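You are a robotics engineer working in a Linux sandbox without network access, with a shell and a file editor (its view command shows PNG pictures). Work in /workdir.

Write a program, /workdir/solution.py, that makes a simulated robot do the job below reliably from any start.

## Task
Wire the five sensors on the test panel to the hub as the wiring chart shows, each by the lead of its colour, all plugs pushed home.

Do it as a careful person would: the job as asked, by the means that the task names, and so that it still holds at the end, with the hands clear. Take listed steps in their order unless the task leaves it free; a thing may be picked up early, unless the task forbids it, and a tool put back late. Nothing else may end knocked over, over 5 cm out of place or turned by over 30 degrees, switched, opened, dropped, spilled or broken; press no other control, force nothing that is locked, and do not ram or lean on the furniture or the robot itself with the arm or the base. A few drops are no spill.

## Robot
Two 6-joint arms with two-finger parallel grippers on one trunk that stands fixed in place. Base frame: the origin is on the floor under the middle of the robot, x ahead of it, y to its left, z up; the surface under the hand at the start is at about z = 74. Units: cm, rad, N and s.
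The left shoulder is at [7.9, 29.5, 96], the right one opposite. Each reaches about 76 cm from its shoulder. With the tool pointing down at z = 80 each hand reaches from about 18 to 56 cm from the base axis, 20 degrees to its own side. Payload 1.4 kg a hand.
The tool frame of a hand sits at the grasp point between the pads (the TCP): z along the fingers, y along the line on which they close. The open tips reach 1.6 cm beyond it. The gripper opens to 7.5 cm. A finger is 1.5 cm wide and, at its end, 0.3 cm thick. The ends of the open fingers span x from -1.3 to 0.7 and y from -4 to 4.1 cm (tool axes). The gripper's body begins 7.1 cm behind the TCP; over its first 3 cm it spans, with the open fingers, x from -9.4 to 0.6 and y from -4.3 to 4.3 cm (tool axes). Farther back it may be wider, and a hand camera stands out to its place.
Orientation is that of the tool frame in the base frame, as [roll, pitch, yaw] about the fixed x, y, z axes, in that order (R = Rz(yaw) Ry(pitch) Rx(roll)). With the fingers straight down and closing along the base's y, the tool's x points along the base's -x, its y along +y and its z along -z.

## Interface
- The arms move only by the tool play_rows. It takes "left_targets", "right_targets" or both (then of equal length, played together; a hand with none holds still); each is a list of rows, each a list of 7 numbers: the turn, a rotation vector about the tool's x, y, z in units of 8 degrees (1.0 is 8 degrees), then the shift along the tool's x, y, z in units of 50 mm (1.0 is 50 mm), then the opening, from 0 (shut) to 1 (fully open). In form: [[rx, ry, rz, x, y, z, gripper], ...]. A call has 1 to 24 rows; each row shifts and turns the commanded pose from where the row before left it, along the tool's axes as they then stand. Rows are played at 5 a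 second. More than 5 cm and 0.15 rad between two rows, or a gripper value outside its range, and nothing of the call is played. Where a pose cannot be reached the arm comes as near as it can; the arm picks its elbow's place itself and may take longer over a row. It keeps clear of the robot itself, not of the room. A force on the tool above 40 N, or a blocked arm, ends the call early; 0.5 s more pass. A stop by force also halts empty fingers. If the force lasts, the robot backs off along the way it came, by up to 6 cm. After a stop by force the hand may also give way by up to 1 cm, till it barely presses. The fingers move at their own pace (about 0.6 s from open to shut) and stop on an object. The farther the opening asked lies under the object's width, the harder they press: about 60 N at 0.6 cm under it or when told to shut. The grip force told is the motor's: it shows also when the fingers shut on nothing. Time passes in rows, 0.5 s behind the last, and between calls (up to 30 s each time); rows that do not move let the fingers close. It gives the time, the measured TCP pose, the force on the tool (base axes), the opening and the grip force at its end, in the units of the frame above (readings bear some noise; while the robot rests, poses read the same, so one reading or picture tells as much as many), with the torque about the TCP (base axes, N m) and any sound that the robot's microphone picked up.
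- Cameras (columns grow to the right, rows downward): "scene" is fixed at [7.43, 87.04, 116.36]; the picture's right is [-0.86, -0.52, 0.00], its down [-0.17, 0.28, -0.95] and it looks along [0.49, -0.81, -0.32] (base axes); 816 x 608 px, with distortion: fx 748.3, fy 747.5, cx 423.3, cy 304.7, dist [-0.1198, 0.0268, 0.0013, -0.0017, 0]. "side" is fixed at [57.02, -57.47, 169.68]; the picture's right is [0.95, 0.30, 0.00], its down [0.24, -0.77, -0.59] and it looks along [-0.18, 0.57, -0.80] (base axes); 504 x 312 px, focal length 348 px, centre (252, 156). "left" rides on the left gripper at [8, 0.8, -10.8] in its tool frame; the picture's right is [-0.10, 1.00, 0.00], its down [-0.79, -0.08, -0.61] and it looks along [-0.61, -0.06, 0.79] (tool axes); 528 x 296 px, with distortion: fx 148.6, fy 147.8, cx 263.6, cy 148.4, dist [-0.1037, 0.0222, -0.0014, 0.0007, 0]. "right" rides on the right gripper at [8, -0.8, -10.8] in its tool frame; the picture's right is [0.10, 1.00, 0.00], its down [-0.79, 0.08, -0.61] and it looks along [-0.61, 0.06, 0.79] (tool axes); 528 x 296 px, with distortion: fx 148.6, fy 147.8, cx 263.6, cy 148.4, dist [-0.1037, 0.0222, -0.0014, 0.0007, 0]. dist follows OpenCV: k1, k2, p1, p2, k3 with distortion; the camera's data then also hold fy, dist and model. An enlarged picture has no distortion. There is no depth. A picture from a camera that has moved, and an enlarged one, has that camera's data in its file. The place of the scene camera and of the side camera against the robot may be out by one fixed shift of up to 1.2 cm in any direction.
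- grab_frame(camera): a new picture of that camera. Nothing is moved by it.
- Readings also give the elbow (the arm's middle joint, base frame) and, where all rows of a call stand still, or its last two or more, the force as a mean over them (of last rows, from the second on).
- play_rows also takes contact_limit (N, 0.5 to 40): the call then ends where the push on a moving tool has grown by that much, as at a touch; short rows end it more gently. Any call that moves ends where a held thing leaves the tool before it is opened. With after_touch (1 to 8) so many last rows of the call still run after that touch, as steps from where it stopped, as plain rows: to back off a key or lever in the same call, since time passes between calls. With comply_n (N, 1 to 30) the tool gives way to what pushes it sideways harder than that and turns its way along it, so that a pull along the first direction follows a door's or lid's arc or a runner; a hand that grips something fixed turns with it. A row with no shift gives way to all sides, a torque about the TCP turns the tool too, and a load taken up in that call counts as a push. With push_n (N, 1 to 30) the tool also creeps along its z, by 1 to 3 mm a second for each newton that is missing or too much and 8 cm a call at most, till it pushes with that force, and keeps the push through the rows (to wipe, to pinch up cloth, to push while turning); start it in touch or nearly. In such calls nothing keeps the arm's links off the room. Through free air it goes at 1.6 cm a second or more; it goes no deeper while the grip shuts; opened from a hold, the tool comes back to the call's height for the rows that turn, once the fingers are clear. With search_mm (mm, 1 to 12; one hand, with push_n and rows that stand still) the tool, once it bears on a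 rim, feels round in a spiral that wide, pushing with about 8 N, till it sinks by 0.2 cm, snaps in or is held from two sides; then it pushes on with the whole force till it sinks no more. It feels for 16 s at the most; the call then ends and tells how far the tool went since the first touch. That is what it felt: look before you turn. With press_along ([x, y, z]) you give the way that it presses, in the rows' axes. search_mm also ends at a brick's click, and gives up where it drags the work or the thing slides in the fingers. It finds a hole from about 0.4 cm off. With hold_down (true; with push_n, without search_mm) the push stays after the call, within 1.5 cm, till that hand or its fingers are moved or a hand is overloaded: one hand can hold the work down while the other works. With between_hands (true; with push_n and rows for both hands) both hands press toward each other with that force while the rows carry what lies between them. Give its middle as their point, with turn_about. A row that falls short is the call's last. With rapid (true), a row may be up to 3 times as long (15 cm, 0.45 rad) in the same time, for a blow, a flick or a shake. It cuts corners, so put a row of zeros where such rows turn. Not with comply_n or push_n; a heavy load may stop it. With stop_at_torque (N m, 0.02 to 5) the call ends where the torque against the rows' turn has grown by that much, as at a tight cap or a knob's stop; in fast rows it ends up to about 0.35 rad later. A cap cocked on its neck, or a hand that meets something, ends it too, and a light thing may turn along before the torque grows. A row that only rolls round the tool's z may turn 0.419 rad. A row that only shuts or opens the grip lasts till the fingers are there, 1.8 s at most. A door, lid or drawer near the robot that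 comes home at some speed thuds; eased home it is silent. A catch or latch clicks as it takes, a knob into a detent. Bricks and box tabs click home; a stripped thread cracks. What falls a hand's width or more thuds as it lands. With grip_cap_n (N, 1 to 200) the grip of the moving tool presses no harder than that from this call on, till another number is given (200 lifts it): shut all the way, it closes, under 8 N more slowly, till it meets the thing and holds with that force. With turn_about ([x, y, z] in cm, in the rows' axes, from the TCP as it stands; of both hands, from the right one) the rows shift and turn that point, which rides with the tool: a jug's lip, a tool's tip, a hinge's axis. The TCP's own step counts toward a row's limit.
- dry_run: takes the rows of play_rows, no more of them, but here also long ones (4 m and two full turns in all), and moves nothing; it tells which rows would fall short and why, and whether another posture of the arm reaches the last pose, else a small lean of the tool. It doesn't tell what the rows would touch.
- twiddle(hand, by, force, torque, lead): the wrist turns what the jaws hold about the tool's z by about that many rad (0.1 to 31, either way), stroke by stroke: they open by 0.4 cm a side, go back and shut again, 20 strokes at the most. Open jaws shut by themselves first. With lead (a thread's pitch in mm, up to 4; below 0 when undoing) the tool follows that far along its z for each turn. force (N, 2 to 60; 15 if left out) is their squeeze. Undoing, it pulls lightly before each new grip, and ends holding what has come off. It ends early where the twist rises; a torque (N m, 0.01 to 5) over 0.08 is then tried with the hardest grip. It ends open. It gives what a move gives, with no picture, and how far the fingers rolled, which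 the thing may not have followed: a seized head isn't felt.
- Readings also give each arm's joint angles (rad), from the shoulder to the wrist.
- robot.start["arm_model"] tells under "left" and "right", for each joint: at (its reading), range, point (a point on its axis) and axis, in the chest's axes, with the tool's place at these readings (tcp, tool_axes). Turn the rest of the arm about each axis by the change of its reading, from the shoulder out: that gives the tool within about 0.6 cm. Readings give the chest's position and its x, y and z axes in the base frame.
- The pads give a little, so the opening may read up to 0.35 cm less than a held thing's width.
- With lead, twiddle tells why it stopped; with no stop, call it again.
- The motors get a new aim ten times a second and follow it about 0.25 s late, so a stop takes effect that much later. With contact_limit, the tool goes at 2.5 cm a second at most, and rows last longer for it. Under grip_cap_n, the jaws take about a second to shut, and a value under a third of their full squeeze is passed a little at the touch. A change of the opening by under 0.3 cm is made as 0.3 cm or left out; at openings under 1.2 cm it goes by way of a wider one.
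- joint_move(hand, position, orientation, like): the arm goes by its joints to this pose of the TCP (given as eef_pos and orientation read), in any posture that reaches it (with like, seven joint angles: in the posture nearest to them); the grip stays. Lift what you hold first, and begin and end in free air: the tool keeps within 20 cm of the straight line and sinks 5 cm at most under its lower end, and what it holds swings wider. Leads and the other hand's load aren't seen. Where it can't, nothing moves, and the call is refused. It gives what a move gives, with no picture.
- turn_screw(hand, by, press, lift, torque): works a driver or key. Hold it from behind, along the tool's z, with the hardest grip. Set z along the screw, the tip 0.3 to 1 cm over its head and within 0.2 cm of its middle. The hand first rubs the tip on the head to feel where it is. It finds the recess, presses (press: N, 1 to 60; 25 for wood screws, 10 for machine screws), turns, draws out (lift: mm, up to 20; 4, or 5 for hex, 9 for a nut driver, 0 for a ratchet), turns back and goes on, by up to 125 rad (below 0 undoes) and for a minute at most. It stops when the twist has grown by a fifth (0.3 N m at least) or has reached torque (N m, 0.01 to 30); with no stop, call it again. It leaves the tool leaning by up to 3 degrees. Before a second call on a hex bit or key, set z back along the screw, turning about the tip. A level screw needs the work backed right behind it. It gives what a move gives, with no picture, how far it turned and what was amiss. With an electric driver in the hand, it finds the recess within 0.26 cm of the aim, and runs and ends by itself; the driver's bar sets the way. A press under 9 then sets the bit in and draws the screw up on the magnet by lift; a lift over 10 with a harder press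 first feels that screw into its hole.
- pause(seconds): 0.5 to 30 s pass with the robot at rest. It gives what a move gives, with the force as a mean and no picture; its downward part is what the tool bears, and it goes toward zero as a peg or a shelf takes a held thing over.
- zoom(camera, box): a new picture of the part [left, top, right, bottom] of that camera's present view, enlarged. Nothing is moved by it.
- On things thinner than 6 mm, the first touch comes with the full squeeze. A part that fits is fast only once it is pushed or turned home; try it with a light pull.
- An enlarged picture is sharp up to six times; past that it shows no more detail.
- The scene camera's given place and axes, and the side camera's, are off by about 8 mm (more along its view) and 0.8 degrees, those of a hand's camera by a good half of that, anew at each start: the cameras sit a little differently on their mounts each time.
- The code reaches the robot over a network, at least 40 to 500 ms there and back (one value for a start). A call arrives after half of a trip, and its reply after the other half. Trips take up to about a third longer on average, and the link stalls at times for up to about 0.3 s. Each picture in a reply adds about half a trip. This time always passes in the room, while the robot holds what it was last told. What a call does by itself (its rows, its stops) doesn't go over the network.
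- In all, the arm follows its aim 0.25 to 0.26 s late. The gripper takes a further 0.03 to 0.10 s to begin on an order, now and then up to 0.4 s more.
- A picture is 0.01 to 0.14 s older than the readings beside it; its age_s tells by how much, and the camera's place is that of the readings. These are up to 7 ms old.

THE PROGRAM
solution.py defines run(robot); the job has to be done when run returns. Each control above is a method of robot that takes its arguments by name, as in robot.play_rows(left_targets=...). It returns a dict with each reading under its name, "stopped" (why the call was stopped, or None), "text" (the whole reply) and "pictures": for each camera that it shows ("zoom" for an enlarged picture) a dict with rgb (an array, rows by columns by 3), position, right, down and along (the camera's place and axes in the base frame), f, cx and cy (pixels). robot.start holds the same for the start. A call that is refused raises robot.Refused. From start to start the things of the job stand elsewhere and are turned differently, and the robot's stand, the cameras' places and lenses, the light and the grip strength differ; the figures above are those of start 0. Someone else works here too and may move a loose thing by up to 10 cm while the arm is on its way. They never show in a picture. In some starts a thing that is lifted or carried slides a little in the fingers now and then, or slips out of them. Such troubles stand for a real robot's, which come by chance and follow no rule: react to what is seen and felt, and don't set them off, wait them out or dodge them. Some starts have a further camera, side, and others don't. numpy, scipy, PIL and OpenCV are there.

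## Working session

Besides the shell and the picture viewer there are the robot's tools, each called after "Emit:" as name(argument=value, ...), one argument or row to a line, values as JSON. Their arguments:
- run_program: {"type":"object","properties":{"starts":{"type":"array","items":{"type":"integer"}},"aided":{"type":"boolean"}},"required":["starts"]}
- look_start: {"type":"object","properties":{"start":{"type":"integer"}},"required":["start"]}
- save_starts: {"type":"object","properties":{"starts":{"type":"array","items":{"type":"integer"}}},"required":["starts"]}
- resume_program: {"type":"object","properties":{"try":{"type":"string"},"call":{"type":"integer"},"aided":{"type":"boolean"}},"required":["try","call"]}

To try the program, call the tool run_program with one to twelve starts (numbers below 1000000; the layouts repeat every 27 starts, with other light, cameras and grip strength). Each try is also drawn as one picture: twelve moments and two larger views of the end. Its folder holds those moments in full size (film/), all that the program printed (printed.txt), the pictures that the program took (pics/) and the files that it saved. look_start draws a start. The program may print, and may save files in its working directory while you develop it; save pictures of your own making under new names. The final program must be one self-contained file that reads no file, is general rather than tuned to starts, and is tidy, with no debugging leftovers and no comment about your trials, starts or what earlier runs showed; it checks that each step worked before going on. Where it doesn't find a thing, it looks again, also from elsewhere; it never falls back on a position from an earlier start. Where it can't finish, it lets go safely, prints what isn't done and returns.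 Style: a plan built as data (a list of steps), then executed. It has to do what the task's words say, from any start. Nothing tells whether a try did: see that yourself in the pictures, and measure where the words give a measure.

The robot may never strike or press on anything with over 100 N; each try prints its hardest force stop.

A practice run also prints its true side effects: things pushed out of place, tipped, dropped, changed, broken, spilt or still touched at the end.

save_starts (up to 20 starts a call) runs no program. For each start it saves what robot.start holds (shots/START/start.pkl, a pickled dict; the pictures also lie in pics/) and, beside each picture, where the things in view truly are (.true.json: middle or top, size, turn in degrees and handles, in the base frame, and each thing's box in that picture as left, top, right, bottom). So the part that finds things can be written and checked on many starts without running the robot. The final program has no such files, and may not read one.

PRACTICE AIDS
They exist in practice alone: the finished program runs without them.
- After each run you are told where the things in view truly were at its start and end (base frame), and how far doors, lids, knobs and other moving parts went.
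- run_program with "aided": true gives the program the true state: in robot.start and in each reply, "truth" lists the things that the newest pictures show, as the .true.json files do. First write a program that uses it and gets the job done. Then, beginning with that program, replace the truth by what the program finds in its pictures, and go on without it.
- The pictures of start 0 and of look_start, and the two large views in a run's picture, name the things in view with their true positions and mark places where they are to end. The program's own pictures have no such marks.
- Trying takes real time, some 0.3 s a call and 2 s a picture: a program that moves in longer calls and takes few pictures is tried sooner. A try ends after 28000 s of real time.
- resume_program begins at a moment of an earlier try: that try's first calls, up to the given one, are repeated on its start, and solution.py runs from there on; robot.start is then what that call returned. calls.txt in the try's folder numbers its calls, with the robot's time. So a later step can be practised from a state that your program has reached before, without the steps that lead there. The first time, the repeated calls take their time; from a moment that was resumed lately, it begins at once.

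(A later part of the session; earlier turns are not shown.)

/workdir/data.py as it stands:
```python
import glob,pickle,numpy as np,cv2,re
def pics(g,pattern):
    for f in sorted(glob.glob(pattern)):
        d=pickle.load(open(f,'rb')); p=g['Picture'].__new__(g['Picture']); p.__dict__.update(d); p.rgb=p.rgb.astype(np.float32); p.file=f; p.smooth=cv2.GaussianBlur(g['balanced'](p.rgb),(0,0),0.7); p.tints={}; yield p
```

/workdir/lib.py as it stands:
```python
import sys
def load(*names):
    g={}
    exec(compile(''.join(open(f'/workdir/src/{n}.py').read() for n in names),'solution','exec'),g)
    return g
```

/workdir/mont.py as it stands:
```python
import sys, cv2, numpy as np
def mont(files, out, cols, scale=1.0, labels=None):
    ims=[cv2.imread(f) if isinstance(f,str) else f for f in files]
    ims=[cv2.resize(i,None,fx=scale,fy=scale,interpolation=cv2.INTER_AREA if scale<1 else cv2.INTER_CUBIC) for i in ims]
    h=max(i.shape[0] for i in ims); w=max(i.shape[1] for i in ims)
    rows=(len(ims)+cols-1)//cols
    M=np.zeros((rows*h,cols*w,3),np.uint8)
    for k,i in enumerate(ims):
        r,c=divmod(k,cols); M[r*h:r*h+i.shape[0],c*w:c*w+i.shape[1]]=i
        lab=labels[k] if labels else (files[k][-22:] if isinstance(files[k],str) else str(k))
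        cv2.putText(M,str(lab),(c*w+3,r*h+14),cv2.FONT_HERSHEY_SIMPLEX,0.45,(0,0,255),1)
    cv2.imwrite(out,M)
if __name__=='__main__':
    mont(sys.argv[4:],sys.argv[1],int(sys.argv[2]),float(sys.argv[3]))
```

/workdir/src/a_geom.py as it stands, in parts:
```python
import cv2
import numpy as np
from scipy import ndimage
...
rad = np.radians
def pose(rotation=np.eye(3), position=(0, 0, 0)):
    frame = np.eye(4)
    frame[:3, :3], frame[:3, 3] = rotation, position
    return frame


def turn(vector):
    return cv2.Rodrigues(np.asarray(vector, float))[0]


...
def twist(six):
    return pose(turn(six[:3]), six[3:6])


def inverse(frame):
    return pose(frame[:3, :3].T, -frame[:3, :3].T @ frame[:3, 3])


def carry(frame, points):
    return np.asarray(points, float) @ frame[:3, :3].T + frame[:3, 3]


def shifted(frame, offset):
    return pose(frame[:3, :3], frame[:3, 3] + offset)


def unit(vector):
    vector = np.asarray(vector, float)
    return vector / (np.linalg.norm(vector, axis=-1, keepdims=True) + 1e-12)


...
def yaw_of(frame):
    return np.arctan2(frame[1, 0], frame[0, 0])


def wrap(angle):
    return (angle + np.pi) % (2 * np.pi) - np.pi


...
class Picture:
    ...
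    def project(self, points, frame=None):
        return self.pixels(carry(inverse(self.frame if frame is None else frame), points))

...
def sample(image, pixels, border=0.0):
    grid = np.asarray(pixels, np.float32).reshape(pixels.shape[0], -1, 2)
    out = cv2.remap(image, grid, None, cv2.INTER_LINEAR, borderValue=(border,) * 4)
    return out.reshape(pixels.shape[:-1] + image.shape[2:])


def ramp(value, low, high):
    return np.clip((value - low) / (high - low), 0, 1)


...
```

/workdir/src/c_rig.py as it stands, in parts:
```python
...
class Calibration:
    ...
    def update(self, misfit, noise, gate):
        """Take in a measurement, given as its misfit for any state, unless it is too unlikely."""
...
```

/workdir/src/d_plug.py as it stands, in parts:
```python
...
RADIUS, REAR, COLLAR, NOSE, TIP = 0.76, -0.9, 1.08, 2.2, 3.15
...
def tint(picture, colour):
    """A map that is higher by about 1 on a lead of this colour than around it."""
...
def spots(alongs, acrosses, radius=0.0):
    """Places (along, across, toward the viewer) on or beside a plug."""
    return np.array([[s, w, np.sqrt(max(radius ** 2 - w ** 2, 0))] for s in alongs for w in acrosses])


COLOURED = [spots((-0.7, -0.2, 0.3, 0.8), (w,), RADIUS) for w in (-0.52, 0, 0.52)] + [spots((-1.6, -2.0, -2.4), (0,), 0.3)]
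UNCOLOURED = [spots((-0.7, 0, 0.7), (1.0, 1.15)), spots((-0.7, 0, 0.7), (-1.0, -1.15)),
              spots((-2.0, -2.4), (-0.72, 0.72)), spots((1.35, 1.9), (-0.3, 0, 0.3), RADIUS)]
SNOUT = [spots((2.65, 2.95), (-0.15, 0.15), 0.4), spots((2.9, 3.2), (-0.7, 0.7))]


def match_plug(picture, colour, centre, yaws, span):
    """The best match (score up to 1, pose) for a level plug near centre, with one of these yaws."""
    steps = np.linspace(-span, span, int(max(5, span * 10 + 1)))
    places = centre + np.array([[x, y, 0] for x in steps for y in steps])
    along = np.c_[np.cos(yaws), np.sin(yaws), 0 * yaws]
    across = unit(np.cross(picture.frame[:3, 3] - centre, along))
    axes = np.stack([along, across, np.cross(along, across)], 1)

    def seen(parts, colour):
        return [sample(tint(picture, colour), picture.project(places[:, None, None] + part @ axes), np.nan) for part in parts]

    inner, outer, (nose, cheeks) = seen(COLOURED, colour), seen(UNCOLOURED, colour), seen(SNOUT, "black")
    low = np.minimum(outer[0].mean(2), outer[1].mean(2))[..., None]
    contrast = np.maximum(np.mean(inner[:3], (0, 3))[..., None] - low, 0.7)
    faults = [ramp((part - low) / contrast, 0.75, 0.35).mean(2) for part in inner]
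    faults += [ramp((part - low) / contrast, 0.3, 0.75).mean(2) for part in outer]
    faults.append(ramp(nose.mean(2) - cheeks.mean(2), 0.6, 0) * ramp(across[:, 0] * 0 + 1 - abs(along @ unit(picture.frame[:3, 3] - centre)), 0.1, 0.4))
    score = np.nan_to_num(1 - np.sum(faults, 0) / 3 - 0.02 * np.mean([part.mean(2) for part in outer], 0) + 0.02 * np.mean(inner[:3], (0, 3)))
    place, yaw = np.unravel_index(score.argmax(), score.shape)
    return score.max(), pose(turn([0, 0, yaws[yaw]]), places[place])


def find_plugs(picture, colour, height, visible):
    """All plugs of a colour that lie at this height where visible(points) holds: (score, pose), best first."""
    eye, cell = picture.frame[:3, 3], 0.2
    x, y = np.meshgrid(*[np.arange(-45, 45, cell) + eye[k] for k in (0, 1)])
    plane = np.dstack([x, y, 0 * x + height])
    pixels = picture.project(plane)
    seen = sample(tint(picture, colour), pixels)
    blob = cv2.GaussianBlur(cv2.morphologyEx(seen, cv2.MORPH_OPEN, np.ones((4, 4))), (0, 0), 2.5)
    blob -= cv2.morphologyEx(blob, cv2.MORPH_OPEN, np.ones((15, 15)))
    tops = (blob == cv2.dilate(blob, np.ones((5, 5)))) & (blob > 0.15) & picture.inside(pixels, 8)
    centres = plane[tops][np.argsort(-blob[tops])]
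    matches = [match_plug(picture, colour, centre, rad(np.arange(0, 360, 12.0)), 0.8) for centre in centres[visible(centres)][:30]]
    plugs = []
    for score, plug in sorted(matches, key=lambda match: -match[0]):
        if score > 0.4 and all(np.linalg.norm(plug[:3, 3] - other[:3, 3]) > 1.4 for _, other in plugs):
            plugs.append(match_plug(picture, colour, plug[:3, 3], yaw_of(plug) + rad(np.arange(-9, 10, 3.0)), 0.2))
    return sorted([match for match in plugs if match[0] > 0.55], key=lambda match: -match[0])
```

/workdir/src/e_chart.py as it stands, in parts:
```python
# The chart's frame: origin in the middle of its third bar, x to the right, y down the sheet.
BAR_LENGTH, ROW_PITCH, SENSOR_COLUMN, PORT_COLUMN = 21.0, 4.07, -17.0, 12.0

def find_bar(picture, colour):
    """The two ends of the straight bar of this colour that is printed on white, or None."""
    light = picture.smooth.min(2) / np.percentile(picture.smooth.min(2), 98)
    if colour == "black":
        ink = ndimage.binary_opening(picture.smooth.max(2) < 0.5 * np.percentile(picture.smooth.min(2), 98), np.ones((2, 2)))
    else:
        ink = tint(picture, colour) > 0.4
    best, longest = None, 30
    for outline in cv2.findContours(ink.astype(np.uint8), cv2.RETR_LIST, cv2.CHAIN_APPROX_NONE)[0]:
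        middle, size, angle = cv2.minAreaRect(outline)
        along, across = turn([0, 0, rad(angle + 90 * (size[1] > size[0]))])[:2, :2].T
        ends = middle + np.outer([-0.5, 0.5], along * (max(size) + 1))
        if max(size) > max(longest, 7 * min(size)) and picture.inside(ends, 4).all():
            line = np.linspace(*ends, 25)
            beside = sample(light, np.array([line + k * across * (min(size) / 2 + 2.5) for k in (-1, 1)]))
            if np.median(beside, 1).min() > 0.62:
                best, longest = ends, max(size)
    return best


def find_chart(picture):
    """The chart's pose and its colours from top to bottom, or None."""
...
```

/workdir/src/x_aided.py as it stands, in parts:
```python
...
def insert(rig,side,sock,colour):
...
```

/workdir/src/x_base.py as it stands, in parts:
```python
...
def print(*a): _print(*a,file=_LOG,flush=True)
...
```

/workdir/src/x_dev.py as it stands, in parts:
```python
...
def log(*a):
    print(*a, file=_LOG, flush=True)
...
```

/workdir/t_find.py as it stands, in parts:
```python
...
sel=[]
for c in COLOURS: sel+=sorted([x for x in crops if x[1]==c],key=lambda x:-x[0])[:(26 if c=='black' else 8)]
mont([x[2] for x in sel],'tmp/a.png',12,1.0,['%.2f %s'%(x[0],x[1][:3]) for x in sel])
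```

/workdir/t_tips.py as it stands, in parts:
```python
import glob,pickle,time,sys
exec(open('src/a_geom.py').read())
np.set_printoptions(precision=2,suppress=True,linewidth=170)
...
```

View /workdir/tmp/a.png

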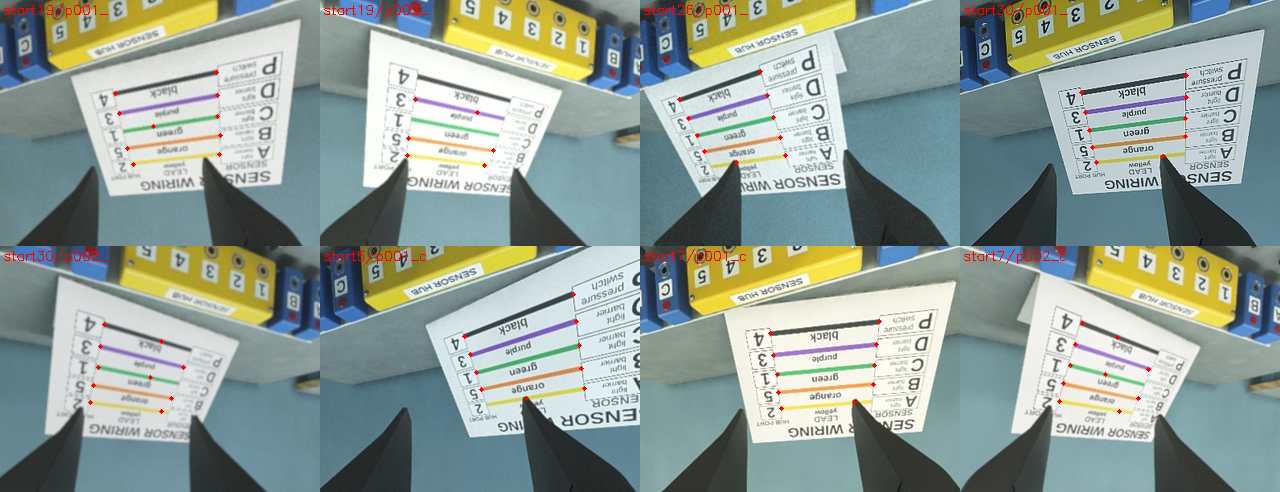

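```bash
cd /workdir; python3 - <<'E'
s=open('src/e_chart.py').read()
s=s.replace("BAR_LENGTH, ROW_PITCH, SENSOR_COLUMN, PORT_COLUMN = 21.0, 4.07, -17.0, 12.0","BAR_LENGTH, ROW_PITCH = 21.0, 4.07\nCOLUMNS = {\"ABCDP\": -19.2, \"12345\": 13.05}\nCHART_BOX = ([-23.0, -17.0, 0.0], [19.0, 13.0, 3.0])")
s=s.replace("tint(picture, colour) > 0.4","tint(picture, colour) > 0.2")
s+='''

def glyph(sign):
    """A sign as it is printed on the chart, in cells of 1 mm."""
    canvas = np.zeros((200, 200), np.uint8)
    cv2.putText(canvas, sign, (50, 150), cv2.FONT_HERSHEY_SIMPLEX, 4, 255, 17)
    left, top, width, height = cv2.boundingRect(canvas)
    width += 14 * sign.isalpha() - 4
    sheet = np.zeros((120, 120), np.float32)
    sheet[10:110, 60 - width // 2:][:, :width] = cv2.resize(canvas[top:top + height, left:left + width], (width, 100))
    return cv2.GaussianBlur(cv2.resize(sheet, (30, 30), interpolation=cv2.INTER_AREA), (0, 0), 1.2)


def read_column(picture, chart, signs):
    """The signs in one column of the chart from top to bottom, or None if they are not clear."""
    x, y = np.meshgrid(np.arange(-20, 21) / 10 + COLUMNS[signs], np.arange(-19, 20) / 10 - 0.75)
    likeness = []
    for row in range(-2, 3):
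        ink = -sample(picture.smooth.min(2), picture.project(carry(chart, np.dstack([x, y + row * ROW_PITCH, 0 * x]))))
        likeness.append([cv2.matchTemplate(ink, glyph(sign), cv2.TM_CCOEFF_NORMED).max() for sign in signs])
    totals = sorted((np.array(likeness)[range(5), order].sum(), order) for order in permutations(range(5)))
    (second, _), (best, order) = totals[-2:]
    DEBUG.append((best / 5, best - second, np.array(likeness)[range(5), order].min()))
    return [signs[k] for k in order] if best > 3.0 and best - second > 0.12 else None
'''
open('src/e_chart.py','w').write(s)
s=open('src/a_geom.py').read()
s=s.replace("import cv2\n","from itertools import permutations, product\n\nimport cv2\n",1)
open('src/a_geom.py','w').write(s)
E
cat > t_chart.py <<'E'
from lib import load
import sys
g=load('a_geom','b_panel','c_rig','d_plug','e_chart'); g['DEBUG']=[]; globals().update(g)
from data import *
np.set_printoptions(precision=2,suppress=True,linewidth=150)
for p in pics(g,sys.argv[1]):
    r=find_chart(p)
    if r is None: continue
    print(p.file[9:22],[''.join(read_column(p,r[0],s) or '') for s in COLUMNS],np.array(DEBUG[-2:]).ravel())
E
python3 t_chart.py 'runs/014_start*/p00[12]_chart.pkl'
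```

```text
start12/p001_ ['ABCDP', ''] [0.81 0.22 0.7  0.76 0.01 0.45]
start12/p002_ ['ABCDP', '25134'] [0.74 0.24 0.44 0.87 0.3  0.81]
start19/p001_ ['ABCDP', '25134'] [0.82 0.22 0.7  0.85 0.27 0.77]
start2/p001_c ['ABCDP', '25134'] [0.76 0.2  0.64 0.88 0.31 0.81]
start2/p002_c ['ABCDP', '25134'] [0.84 0.24 0.76 0.87 0.27 0.81]
start22/p001_ ['ABCDP', '25134'] [0.83 0.23 0.72 0.74 0.19 0.26]
start22/p002_ ['ABCDP', '25134'] [0.85 0.25 0.78 0.85 0.27 0.78]
start26/p002_ ['ABCDP', '25134'] [0.81 0.21 0.71 0.87 0.28 0.81]
start30/p001_ ['ABCDP', '25134'] [0.79 0.23 0.69 0.88 0.29 0.8 ]
start4/p001_c ['ABCDP', '25134'] [0.77 0.22 0.66 0.87 0.28 0.77]
start4/p002_c ['ABCDP', '25134'] [0.84 0.24 0.76 0.86 0.29 0.8 ]
start5/p002_c ['ABCDP', '25134'] [0.82 0.24 0.72 0.88 0.31 0.81]
start9/p001_c ['ABCDP', '25134'] [0.82 0.22 0.7  0.88 0.28 0.78]
start9/p002_c ['ABCDP', '25134'] [0.81 0.25 0.75 0.83 0.23 0.74]
```

```bash
cd /workdir; sed -i '/DEBUG/d' src/e_chart.py; python3 - <<'E'
s=open('src/d_plug.py').read()
a=s.index('COLOURED = ['); b=s.index('def find_plugs')
s=s[:a]+'''COLOURED = [spots((-0.7, -0.2, 0.3, 0.8), (w,), RADIUS) for w in (-0.52, 0, 0.52)]
RELIEF = [spots((-1.6, -2.0, -2.4), (w,), 0.3) for w in (-0.12, 0.12)]
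BESIDE = [spots((-0.7, 0, 0.7), (1.0, 1.15)), spots((-0.7, 0, 0.7), (-1.0, -1.15)), spots((-2.0, -2.4), (-0.72, 0.72))]
METAL = [spots((1.35, 1.9), (w,), RADIUS) for w in (-0.35, 0, 0.35)]
SNOUT = [spots((2.65, 2.95), (-0.15, 0.15), 0.4), spots((2.9, 3.2), (-0.7, 0.7))]


def match_plug(picture, colour, centre, yaws, span):
    """The best match (score up to 1, pose) for a level plug near centre, with one of these yaws."""
    steps = np.linspace(-span, span, int(max(5, span * 10 + 1)))
    places = centre + np.array([[x, y, 0] for x in steps for y in steps])
    along, view = np.c_[np.cos(yaws), np.sin(yaws), 0 * yaws], unit(picture.frame[:3, 3] - centre)
    across = unit(np.cross(view, along))
    axes = np.stack([along, across, np.cross(along, across)], 1)

    def seen(parts, colour=colour):
        return [sample(tint(picture, colour), picture.project(places[:, None, None] + part @ axes), np.nan) for part in parts]

    inner, outer, (nose, cheeks) = seen(COLOURED), seen(BESIDE), seen(SNOUT, "black")
    inner[1] = np.maximum(inner[1], np.minimum(inner[0], inner[2]))
    inner.append(np.max(seen(RELIEF), 0))
    outer.append(np.min(seen(METAL), 0))
    low = np.minimum(outer[0].mean(2), outer[1].mean(2))[..., None]
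    contrast = np.maximum(np.mean(inner[:3], (0, 3))[..., None] - low, 0.7)
    faults = [ramp((part - low) / contrast, 0.7, 0.3).mean(2) for part in inner]
    faults += [ramp((part - low) / contrast, 0.3, 0.75).mean(2) for part in outer]
    faults.append(ramp(nose.mean(2) - cheeks.mean(2), 0.6, 0) * ramp(abs(along @ view), 0.9, 0.6))
    centred = np.mean(inner[:3], (0, 3)) - np.mean([part.mean(2) for part in outer], 0)
    score = np.nan_to_num(0.98 - np.sum(faults, 0) / 3 + 0.02 * centred)
    place, yaw = np.unravel_index(score.argmax(), score.shape)
    return score.max(), pose(turn([0, 0, yaws[yaw]]), places[place])


'''+s[b:]
s+='''

def plug_edges(eye, held):
    """Points on the edges that a plug shows to an eye in its frame, the ways out across them, and which bound its colour."""
    reach, ahead = np.hypot(eye[1], eye[2]), np.array([1.0, 0, 0])
    facing, limb = np.arctan2(eye[2], eye[1]), np.arccos(min(RADIUS / reach, 0.7))
    edges = []

    def add(alongs, radius, angles, is_ring, outward, coloured):
        for x, angle in product(alongs, angles):
            radial = np.array([0, np.cos(facing + angle), np.sin(facing + angle)])
            point = x * ahead + radius * radial
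            out = unit(np.cross(np.cross(ahead, radial) if is_ring else ahead, eye - point))
            edges.append((point, out * np.sign(out @ (outward * ahead if is_ring else radial)), coloured))

    add([COLLAR], RADIUS, rad(np.linspace(-45, 45, 9)), True, 1, True)
    add([NOSE], RADIUS, rad(np.linspace(-45, 45, 6)), True, 1, False)
    if held:
        add([REAR], RADIUS, rad(np.array([115, 125, 135, 145, 215, 225, 235, 245])), True, -1, True)
    else:
        add(np.linspace(-0.7, 0.9, 5), RADIUS, (-limb, limb), False, 0, True)
        add((-1.8, -2.2), 0.36, (-limb, limb), False, 0, True)
        add((1.4, 1.9), RADIUS, (-limb, limb), False, 0, False)
    return [np.array(column) for column in zip(*edges)]


def edge_strengths(picture, colour, plugs, blur, held):
    """How clearly each edge of a plug shows (0 to 1), for each of these poses."""
    eye = carry(inverse(plugs[len(plugs) // 2]), picture.frame[:3, 3])
    points, outs, coloured = plug_edges(eye, held)
    width = max(blur, 1.3 * np.linalg.norm(eye) / picture.f)
    inner, outer = (picture.project((points + k * width * outs) @ plugs[:, :3, :3].swapaxes(1, 2) + plugs[:, None, :3, 3])
                    for k in (-1, 1))
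    colouring = sample(tint(picture, colour), inner, np.nan) - sample(tint(picture, colour), outer, np.nan)
    shading = abs(np.log((sample(picture.smooth, inner, np.nan) + 0.1) / (sample(picture.smooth, outer, np.nan) + 0.1)))
    return np.nan_to_num(np.tanh(1.5 * np.where(coloured, np.maximum(colouring, 0), shading.max(-1))))


def climb(score, steps, rounds):
    """Search, from coarse to fine, for the twist that scores best; steps are the first steps of its six parts."""
    best = np.zeros(6)
    for count, scale in rounds:
        grid = np.array(list(product(*[np.arange(-count, count + 1) * step * scale if step else [0] for step in steps])))
        scores = score(best + grid, scale)
        best = best + grid[scores.argmax()]
    return best, scores.max()


def twists(sixes):
    frames = np.tile(np.eye(4), (len(sixes), 1, 1))
    frames[:, :3, :3], frames[:, :3, 3] = Rotation.from_rotvec(sixes[:, :3]).as_matrix(), sixes[:, 3:]
    return frames


def fit_held(pictures, colour, guesses):
    """How a held plug is off from its poses guessed for these pictures (a twist), and how clearly it shows."""
    def score(sixes, scale):
        seen = [edge_strengths(picture, colour, guess @ twists(sixes), 0.08 * scale, True)
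                for picture, guess in zip(pictures, guesses)]
        return np.min(seen, 0).mean(1) - 0.03 * np.sum((sixes / [1, 0.2, 1, 0.5, 1, 0.7]) ** 2, 1)

    return climb(score, [0, rad(3), 0, 0.15, 0, 0.1], [(7, 1), (2, 0.5), (2, 0.25)])
'''
open('src/d_plug.py','w').write(s)
E
python3 t_find.py 2>&1 | cut -c1-150 | grep -v "^     "
cat > t_held.py <<'E'
from lib import load
import sys,time
g=load('a_geom','b_panel','c_rig','d_plug'); globals().update(g)
from data import *
from mont import mont
np.set_printoptions(precision=2,suppress=True,linewidth=150)
P=list(pics(g,'runs/01[34]_start*/p*_app_*.pkl')); ims=[];lab=[];R=[]
for k in range(0,len(P),3):
    tri=P[k:k+3]; c=tri[0].file.split('_')[-1][:-4]
    if not 1.2<tri[0].gap<1.6: continue
    t0=time.time(); six,s=fit_held(tri,c,[p.plug for p in tri]); 
    singles=[fit_held([p],c,[p.plug])[0] for p in tri]
    tip=carry(twist(six),[TIP,0,0])-[TIP,0,0]
    p=tri[2]; X=p.plug@twist(six); pts,outs,col=plug_edges(carry(inverse(X),p.frame[:3,3]),True)
    u=p.project(p.plug[:3,3]).astype(int); im=cv2.resize(p.rgb[u[1]-35:u[1]+45,u[0]-35:u[0]+35,::-1].astype(np.uint8),None,fx=2,fy=2,interpolation=cv2.INTER_CUBIC)
    for q in p.project(carry(X,pts)): q=((q-u+35+.25)*2).round().astype(int); cv2.circle(im,tuple(q),1,(0,0,255),-1)
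    ims.append(im); lab.append('%.2f %+.2f %d'%(s,tip[2],np.degrees(six[1])))
    R.append([s,six[3],six[5],np.degrees(six[1]),tip[2],np.std([carry(twist(x),[TIP,0,0])[2] for x in singles])])
print(np.percentile(R,[0,10,50,90,100],axis=0),time.time()-t0)
mont(ims,'tmp/a.png',9,1.0,lab)
E
python3 t_held.py
```

```text
0.2524779059670188 66
orange 47 score [0.88 1.   1.   1.  ] yaw err [2. 4. 6.] miss 0 false 2
yellow 44 score [0.71 0.87 1.   1.  ] yaw err [ 2.   4.9 11. ] miss 1 false 7
green 29 score [0.74 0.85 1.   1.  ] yaw err [2. 4. 4.] miss 0 false 0
purple 58 score [0.57 0.86 1.   1.  ] yaw err [ 2.  5. 12.] miss 2 false 0
black 49 score [0.73 0.74 0.86 0.91] yaw err [1.  4.6 5. ] miss 3 false 127
[[  0.09  -0.86  -0.58 -12.75  -1.45   0.  ]
 [  0.16  -0.5   -0.42  -0.9   -1.08   0.02]
 [  0.33  -0.11   0.05   3.    -0.11   0.06]
 [  0.55   0.31   0.23  16.5    0.06   0.45]
 [  0.59   0.53   0.33  20.25   0.2    0.69]] 0.12077808380126953
```

View /workdir/tmp/a.png

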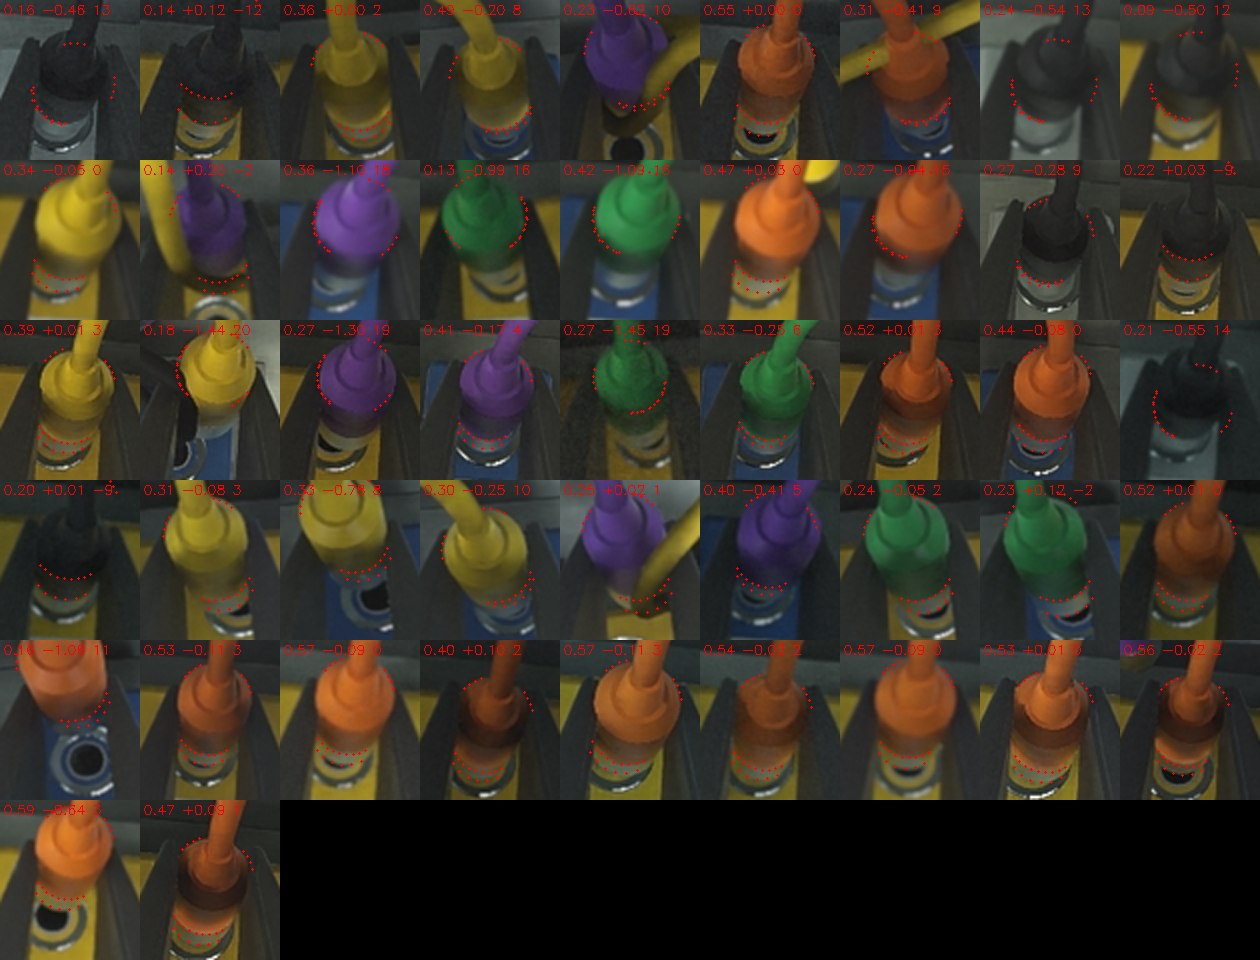

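```bash
cd /workdir; sed -i "s/\[:(26 if c=='black' else 8)\]/[:(20 if c=='black' else 2)]/" t_find.py; python3 t_find.py | grep -A5 "^black" | cut -c1-140; cp tmp/a.png tmp/b.png; python3 - <<'E'
s=open('src/d_plug.py').read()
s=s.replace('''    add([COLLAR], RADIUS, rad(np.linspace(-45, 45, 9)), True, 1, True)
    add([NOSE], RADIUS, rad(np.linspace(-45, 45, 6)), True, 1, False)
    if held:
        add([REAR], RADIUS, rad(np.array([115, 125, 135, 145, 215, 225, 235, 245])), True, -1, True)
    else:
''','''    if held:
        add([REAR], RADIUS, rad(np.r_[95:160:8, 265:200:-8]), True, -1, True)
    else:
        add([COLLAR], RADIUS, rad(np.linspace(-45, 45, 9)), True, 1, True)
        add([NOSE], RADIUS, rad(np.linspace(-45, 45, 5)), True, 1, False)
''')
s=s.replace("np.min(seen, 0).mean(1) - 0.03 * np.sum((sixes / [1, 0.2, 1, 0.5, 1, 0.7]) ** 2, 1)","np.mean(seen, (0, 2)) - 0.03 * np.sum((sixes[:, 3:] / [0.5, 0.2, 0.7]) ** 2, 1)")
s=s.replace("[0, rad(3), 0, 0.15, 0, 0.1], [(7, 1), (2, 0.5), (2, 0.25)]","[0, 0, 0, 0.15, 0.02, 0.1], [(8, 1), (2, 0.5), (2, 0.25)]")
open('src/d_plug.py','w').write(s)
E
sed -i "s/lab.append('%.2f %+.2f %d'%(s,tip\[2\],np.degrees(six\[1\])))/lab.append('%.1f %+.1f %+.2f'%(s,six[3],tip[2]))/; s/np.degrees(six\[1\]),tip/six[4],tip/" t_held.py; python3 t_held.py; python3 - <<'E'
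import pickle,numpy as np
print(np.percentile([np.r_[(d:=pickle.load(open(f'/workdir/shots/{k}/start.pkl','rb'))['pictures']['scene'])['position'],d['f']] for k in range(40)],[0,25,50,75,100],axis=0).round())
E
```

```text
black 49 score [0.73 0.74 0.86 0.91] yaw err [1.  4.6 5. ] miss 3 false 127
     0.73 014_start4/p009_survey.pkl -1.0
     0.74 014_start19/p023_survey_orange.pkl 3.9999999999999716
     0.0 013_start16/p065_survey_yellow.pkl [53.7         1.9        74.45324249]
     0.0 014_start22/p009_survey.pkl [ 43.5        -26.9         74.84314389]
     0.0 014_start5/p005_survey.pkl [ 46.1       -11.9        74.7791186]
[[ 0.16 -0.56 -0.53 -0.1  -0.53  0.01]
 [ 0.34 -0.35 -0.03 -0.08 -0.03  0.02]
 [ 0.65 -0.15  0.12 -0.03  0.12  0.03]
 [ 0.72  0.34  0.23  0.01  0.23  0.16]
 [ 0.77  0.52  0.33  0.04  0.33  0.4 ]] 0.10359334945678711
[[ -19. -121.  107.  624.]
 [  -4.  -83.  110.  668.]
 [   4.  -75.  117.  729.]
 [  15.   75.  123.  748.]
 [  35.  107.  144.  748.]]
```

View /workdir/tmp/a.png

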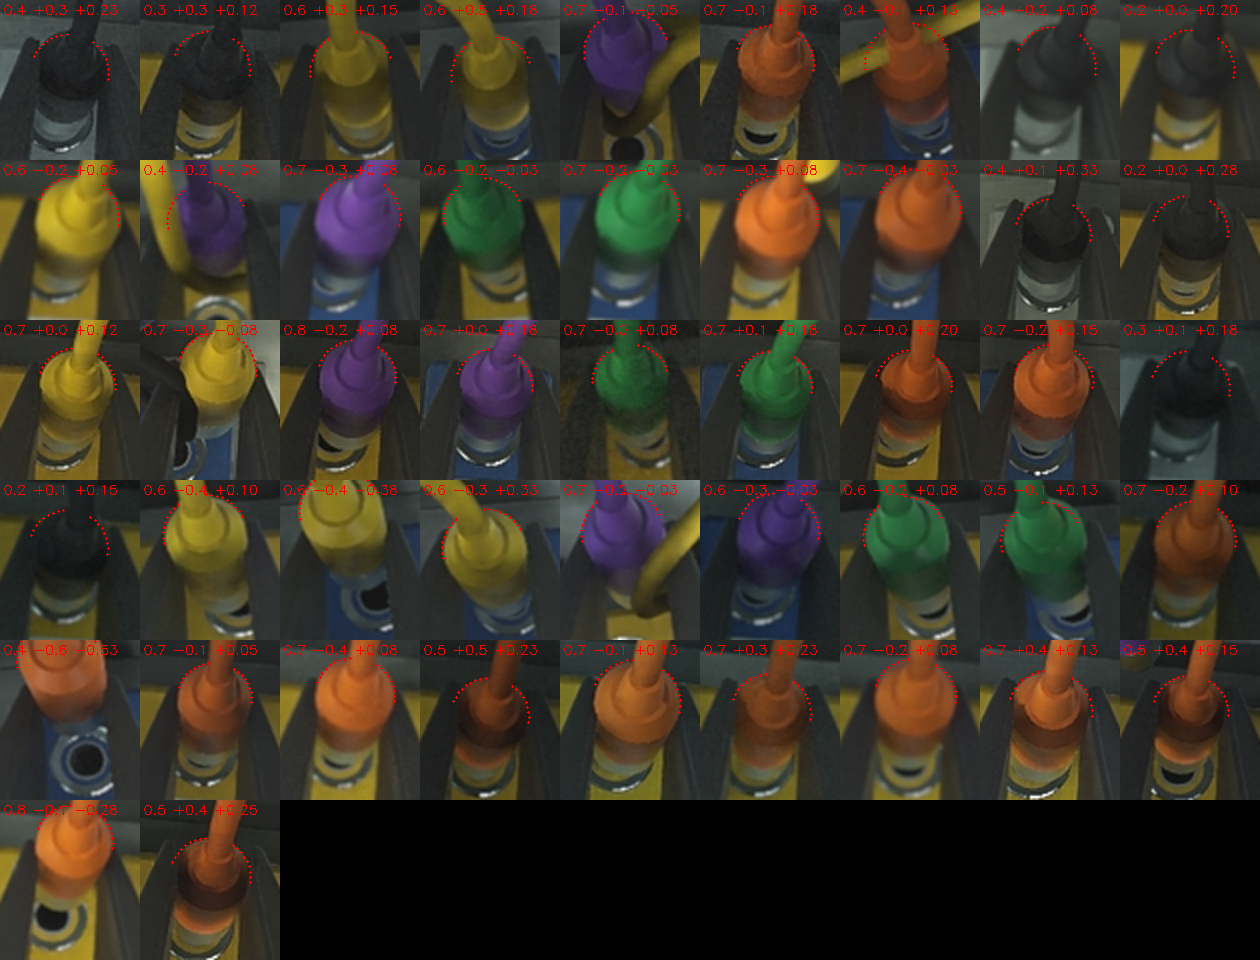

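View /workdir/tmp/b.png

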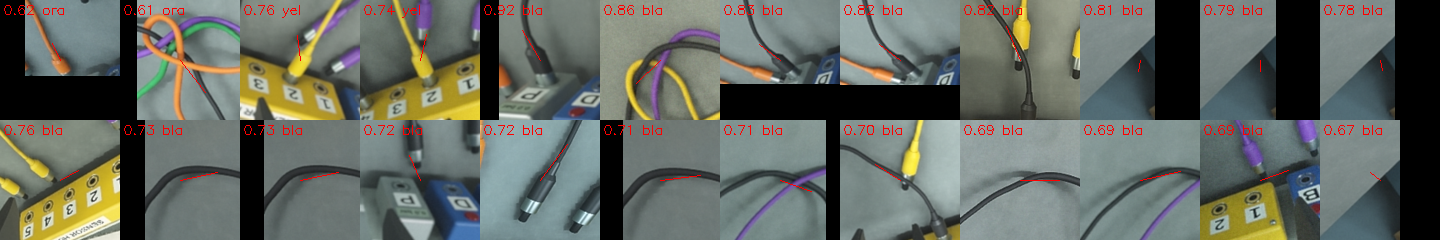

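```bash
cd /workdir; cat >> src/d_plug.py <<'E'


def fit_plug(picture, colour, guess, pitch=0.0):
    """A plug's pose near guess and at its height, by its edges, and how clearly it shows."""
    def score(sixes, scale):
        return edge_strengths(picture, colour, guess @ twists(sixes), 0.16 * scale, False).mean(1) - 0.5 * sixes[:, 1] ** 2

    six, clearness = climb(score, [0, pitch, rad(5), 0.25, 0.16, 0], [(3, 1), (2, 0.5), (2, 0.25)])
    return guess @ twist(six), clearness


def place_plug(steep, slanted, colour, plug):
    """The pose of a plug that one picture shows on the table, with its true height from a second one."""
    ray = steep.frame[:3, 3] - plug[:3, 3]
    lifts = np.arange(0, 4.1, 0.4)
    fits = [fit_plug(slanted, colour, shifted(plug, ray * lift / ray[2])) for lift in lifts]
    best, clearness = max(fits, key=lambda fit: fit[1] - 0.02 * (fit[0][2, 3] - plug[2, 3]))
    eye = slanted.frame[:3, 3]
    near = np.linalg.lstsq(np.c_[ray, eye - best[:3, 3]], best[:3, 3] - plug[:3, 3], rcond=None)[0]
    lift = near[0] * ray[2]
    height = plug[2, 3] + (lift if lift > 0.45 else 0)
    centre = eye + (best[:3, 3] - eye) * (height - eye[2]) / (best[2, 3] - eye[2])
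    DEBUG.append(lift)
    return fit_plug(slanted, colour, pose(best[:3, :3], centre))
E
cat > t_pre.py <<'E'
from lib import load
import sys,time,collections
g=load('a_geom','b_panel','c_rig','d_plug'); g['DEBUG']=[]; globals().update(g)
from data import *
from mont import mont
np.set_printoptions(precision=2,suppress=True,linewidth=150)
R=collections.defaultdict(list); ims=[]; lab=[]
for f in sorted(glob.glob('runs/01[34]_start*/p*_pre_*.pkl')):
    p=next(pics(g,f)); c=f.split('_')[-1][:-4]; n=int(re.search(r'/p(\d+)',f)[1])
    s=list(pics(g,f[:f.index('/p')]+'/p%03d_survey*.pkl'%(n-1)))
    if not s: continue
    s=s[0]; t0=time.time()
    c0=p.plug[:3,3].copy(); c0[2]=s.table+.75
    sc,P=match_plug(s,c,c0,yaw_of(p.plug)+rad(np.arange(-12,13,4.)),0.8)
    P,cl0=fit_plug(s,c,P); Q,cl=place_plug(s,p,c,P); ms=match_plug(p,c,Q[:3,3],np.array([yaw_of(Q)]),0.1)[0]
    Q2,cl2=fit_plug(p,c,Q,rad(4))
    t=min([t for t in p.truth if t['name']==c+' plug'],key=lambda t:np.linalg.norm(t['centre']-Q[:3,3]))
    row=[sc,cl0,cl,ms,DEBUG[-1],t['centre'][2]-74.75,np.degrees(wrap(yaw_of(Q)-yaw_of(p.plug))),np.degrees(np.arcsin(Q2[2,0])),t['tilt']-90,time.time()-t0]
    R[c].append(row)
    if cl<0.45 or DEBUG[-1]>.45 or t['centre'][2]>74.95:
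        u=p.project(Q[:3,3]).astype(int); im=cv2.copyMakeBorder(p.rgb[...,::-1].astype(np.uint8),80,80,80,80,0)[u[1]:u[1]+160,u[0]:u[0]+160].copy()
        for q in p.project(carry(Q,plug_edges(carry(inverse(Q),p.frame[:3,3]),False)[0])): cv2.circle(im,tuple((q-u+80).round().astype(int)),1,(0,0,255),-1)
        ims.append(im); lab.append('%.2f %.2f z%.1f/%.1f'%(cl,ms,row[4],row[5]))
print('match clear0 clear match2 lift truelift dyaw pitch truepitch time')
for c,r in R.items(): print(c,len(r)); print(np.percentile(r,[0,50,100],axis=0))
mont(ims[:24],'tmp/a.png',8,1,lab[:24])
E
python3 t_pre.py
```

```text
match clear0 clear match2 lift truelift dyaw pitch truepitch time
black 8
[[ 1.    0.67  0.48  0.8  -0.32 -0.05  1.25  0.    0.    0.11]
 [ 1.01  0.72  0.54  0.93  0.17 -0.05  1.25  2.    0.    0.11]
 [ 1.01  0.79  0.63  0.99  0.42 -0.05  2.5  13.    0.    0.12]]
yellow 25
[[  0.83   0.64   0.5    0.7   -0.19  -0.05 -23.25  -7.98 -10.     0.1 ]
 [  1.     0.71   0.65   0.94   0.19  -0.05   0.    -1.     0.     0.11]
 [  1.     0.76   0.71   1.     0.48   0.25   2.5    1.     0.     0.12]]
purple 21
[[  0.22   0.4    0.3    0.5   -0.61  -0.05  -8.   -15.99   0.     0.11]
 [  0.95   0.72   0.59   0.92   0.29  -0.05   0.    -1.     0.     0.12]
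 [  1.     0.75   0.7    1.     3.18   3.45   2.5    5.    24.     0.13]]
green 14
[[ 0.    0.    0.36  0.95 -0.79 -0.05 -3.25 -6.    0.    0.11]
 [ 1.    0.71  0.62  1.   -0.23 -0.05  1.25 -2.    0.    0.12]
 [ 1.    0.74  0.69  1.    1.72 -0.05  1.5   0.    0.    0.13]]
orange 21
[[  0.     0.     0.09  -0.17  -0.6   -0.05 -20.75  -5.93  -2.     0.1 ]
 [  1.     0.72   0.67   0.99   0.25  -0.05   0.25  -2.     0.     0.11]
 [  1.     0.77   0.71   1.     4.61   0.15   2.25   1.     0.     0.12]]
```

View /workdir/tmp/a.png

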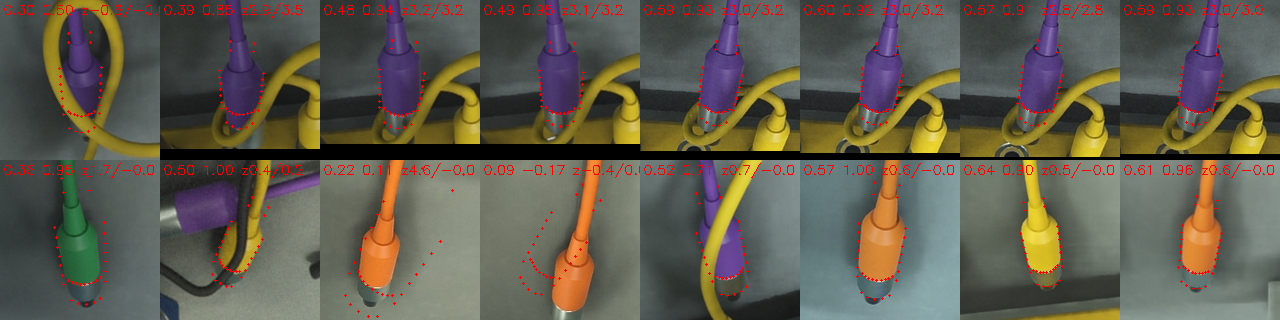

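```bash
cd /workdir; python3 - <<'E'
import re,glob,numpy as np
rows=[]
for f in sorted(glob.glob('runs/01[34]_start*/out.txt')):
    t=open(f).read()
    for m in re.finditer(r'F=(\[[^\]]*\]).*\n   held in (\[[^\]]*\]).*\n   in (\[[^\]]*\])\n.*\n   pushed (\w+) (\[[^\]]*\])\n(?:   held home (\[[^\]]*\]))?',t):
        v=lambda s: np.array(s.strip('[]').replace(',',' ').split(),float)
        if m[6] is None: continue
        rows.append((m[4]=='True',f[5:16],v(m[1]),v(m[2]),v(m[3]),v(m[5]),v(m[6])))
ok=[r for r in rows if r[0]]
np.set_printoptions(precision=2,suppress=True,linewidth=150)
print(len(ok)); print(np.percentile([np.r_[r[2][0],r[4],r[5],(r[5]+r[6]-r[4]-r[3])[0],(r[6]-r[3])[0]] for r in ok],[0,10,50,90,100],axis=0))
for r in rows:
    if not r[0]: print(r[1],r[2],'held',r[3],'in',r[4],'pushed',r[5])
import json
d=json.load(open(glob.glob('shots/0/pics/*scene.true.json')[0]))
print(str(d)[:200]); 
E
python3 - <<'E'
import sys; sys.path.insert(0,'/workdir')
from lib import load
g=load('a_geom','b_panel','c_rig','d_plug'); globals().update(g)
from data import *
from mont import mont
np.set_printoptions(precision=2,suppress=True,linewidth=150)
R=[]
for p in pics(g,'/workdir/runs/01[34]_start*/p*_left_*.pkl'):
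    c=p.file.split('_')[-1][:-4]; Q,cl=fit_plug(p,c,p.plug); R.append(np.r_[(inverse(p.plug)@Q)[:2,3],cl])
R=np.array(R); print(R[np.argsort(R[:,2])][::3].T)
E
```

```text
38
[[-11.5   -1.55  -0.15  -0.14  -0.79  -0.18  -0.08   0.7   -0.06]
 [ -7.83  -1.43  -0.1   -0.1   -0.65  -0.1   -0.05   0.81  -0.03]
 [ -4.35  -0.86  -0.03  -0.02  -0.04  -0.01   0.01   0.9    0.04]
 [ -2.7   -0.45   0.09   0.03   0.42   0.09   0.05   0.92   0.12]
 [ -1.3   -0.34   0.12   0.06   0.53   0.14   0.11   1.     0.18]]
013_start0/ [-4.   2.9  1. ] held [-0.5   0.3   0.07] in [-0.94  0.51 -0.44] pushed [-2.01  1.6  -1.  ]
013_start1/ [-15.    6.7   2.8] held [-0.14 -0.23  0.34] in [-3.2   0.42 -1.55] pushed [-4.44  1.57 -1.8 ]
013_start16 [-4.8  0.1  0.2] held [-0.68 -0.24  0.05] in [-0.76  0.56 -0.34] pushed [-0.74  0.54 -0.29]
013_start3/ [ 0.  -0.8 -1.4] held [-0.28 -0.31 -0.19] in [-0.43  0.16 -0.34] pushed [-1.94  0.2  -1.11]
013_start3/ [-0.1  0.5  1.6] held [ 0.   -0.3   0.31] in [-0.5   0.02  0.04] pushed [-0.01  0.03 -0.  ]
013_start3/ [-15.9   7.5   3.7] held [-0.52 -0.33  0.29] in [-3.1   0.9  -1.69] pushed [-4.38  2.23 -1.96]
013_start3/ [-2.5 -1.3 -0.4] held [-0.55 -0.29 -0.24] in [-0.16  0.13 -0.1 ] pushed [-1.53 -0.13 -0.83]
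014_start5/ [-5.2 -0.2  0.9] held [ 0.02 -0.76 -0.13] in [-1.9   0.08 -0.77] pushed [-1.89  0.08 -0.78]
014_start7/ [-3.3  0.2  0.8] held [-1.02  0.95 -0.57] in [-1.09  0.06 -0.51] pushed [-1.1   0.04 -0.49]
{'time_s': 0.0, 'things': [{'name': 'yellow lead', 'centre': [30.1, 8.0, 74.3], 'corners': [[27.1, 13.0, 74.2], [24.9, 8.8, 74.2], [34.7, 1.8, 74.7], [37.7, 6.4, 74.7]], 'top_z': 74.7, 'box': [549, 39
[[ 0.88  0.44  0.    0.12  0.    0.06 -0.06 -0.06 -0.06  0.19  0.19  0.    0.    0.06  0.19  0.19]
 [-0.12  0.36 -0.28  0.    0.04 -0.08 -0.04  0.08  0.16  0.16  0.04  0.12 -0.04  0.12  0.08  0.  ]
 [ 0.13  0.16  0.18  0.27  0.35  0.41  0.5   0.54  0.61  0.63  0.65  0.66  0.66  0.67  0.68  0.68]]
```

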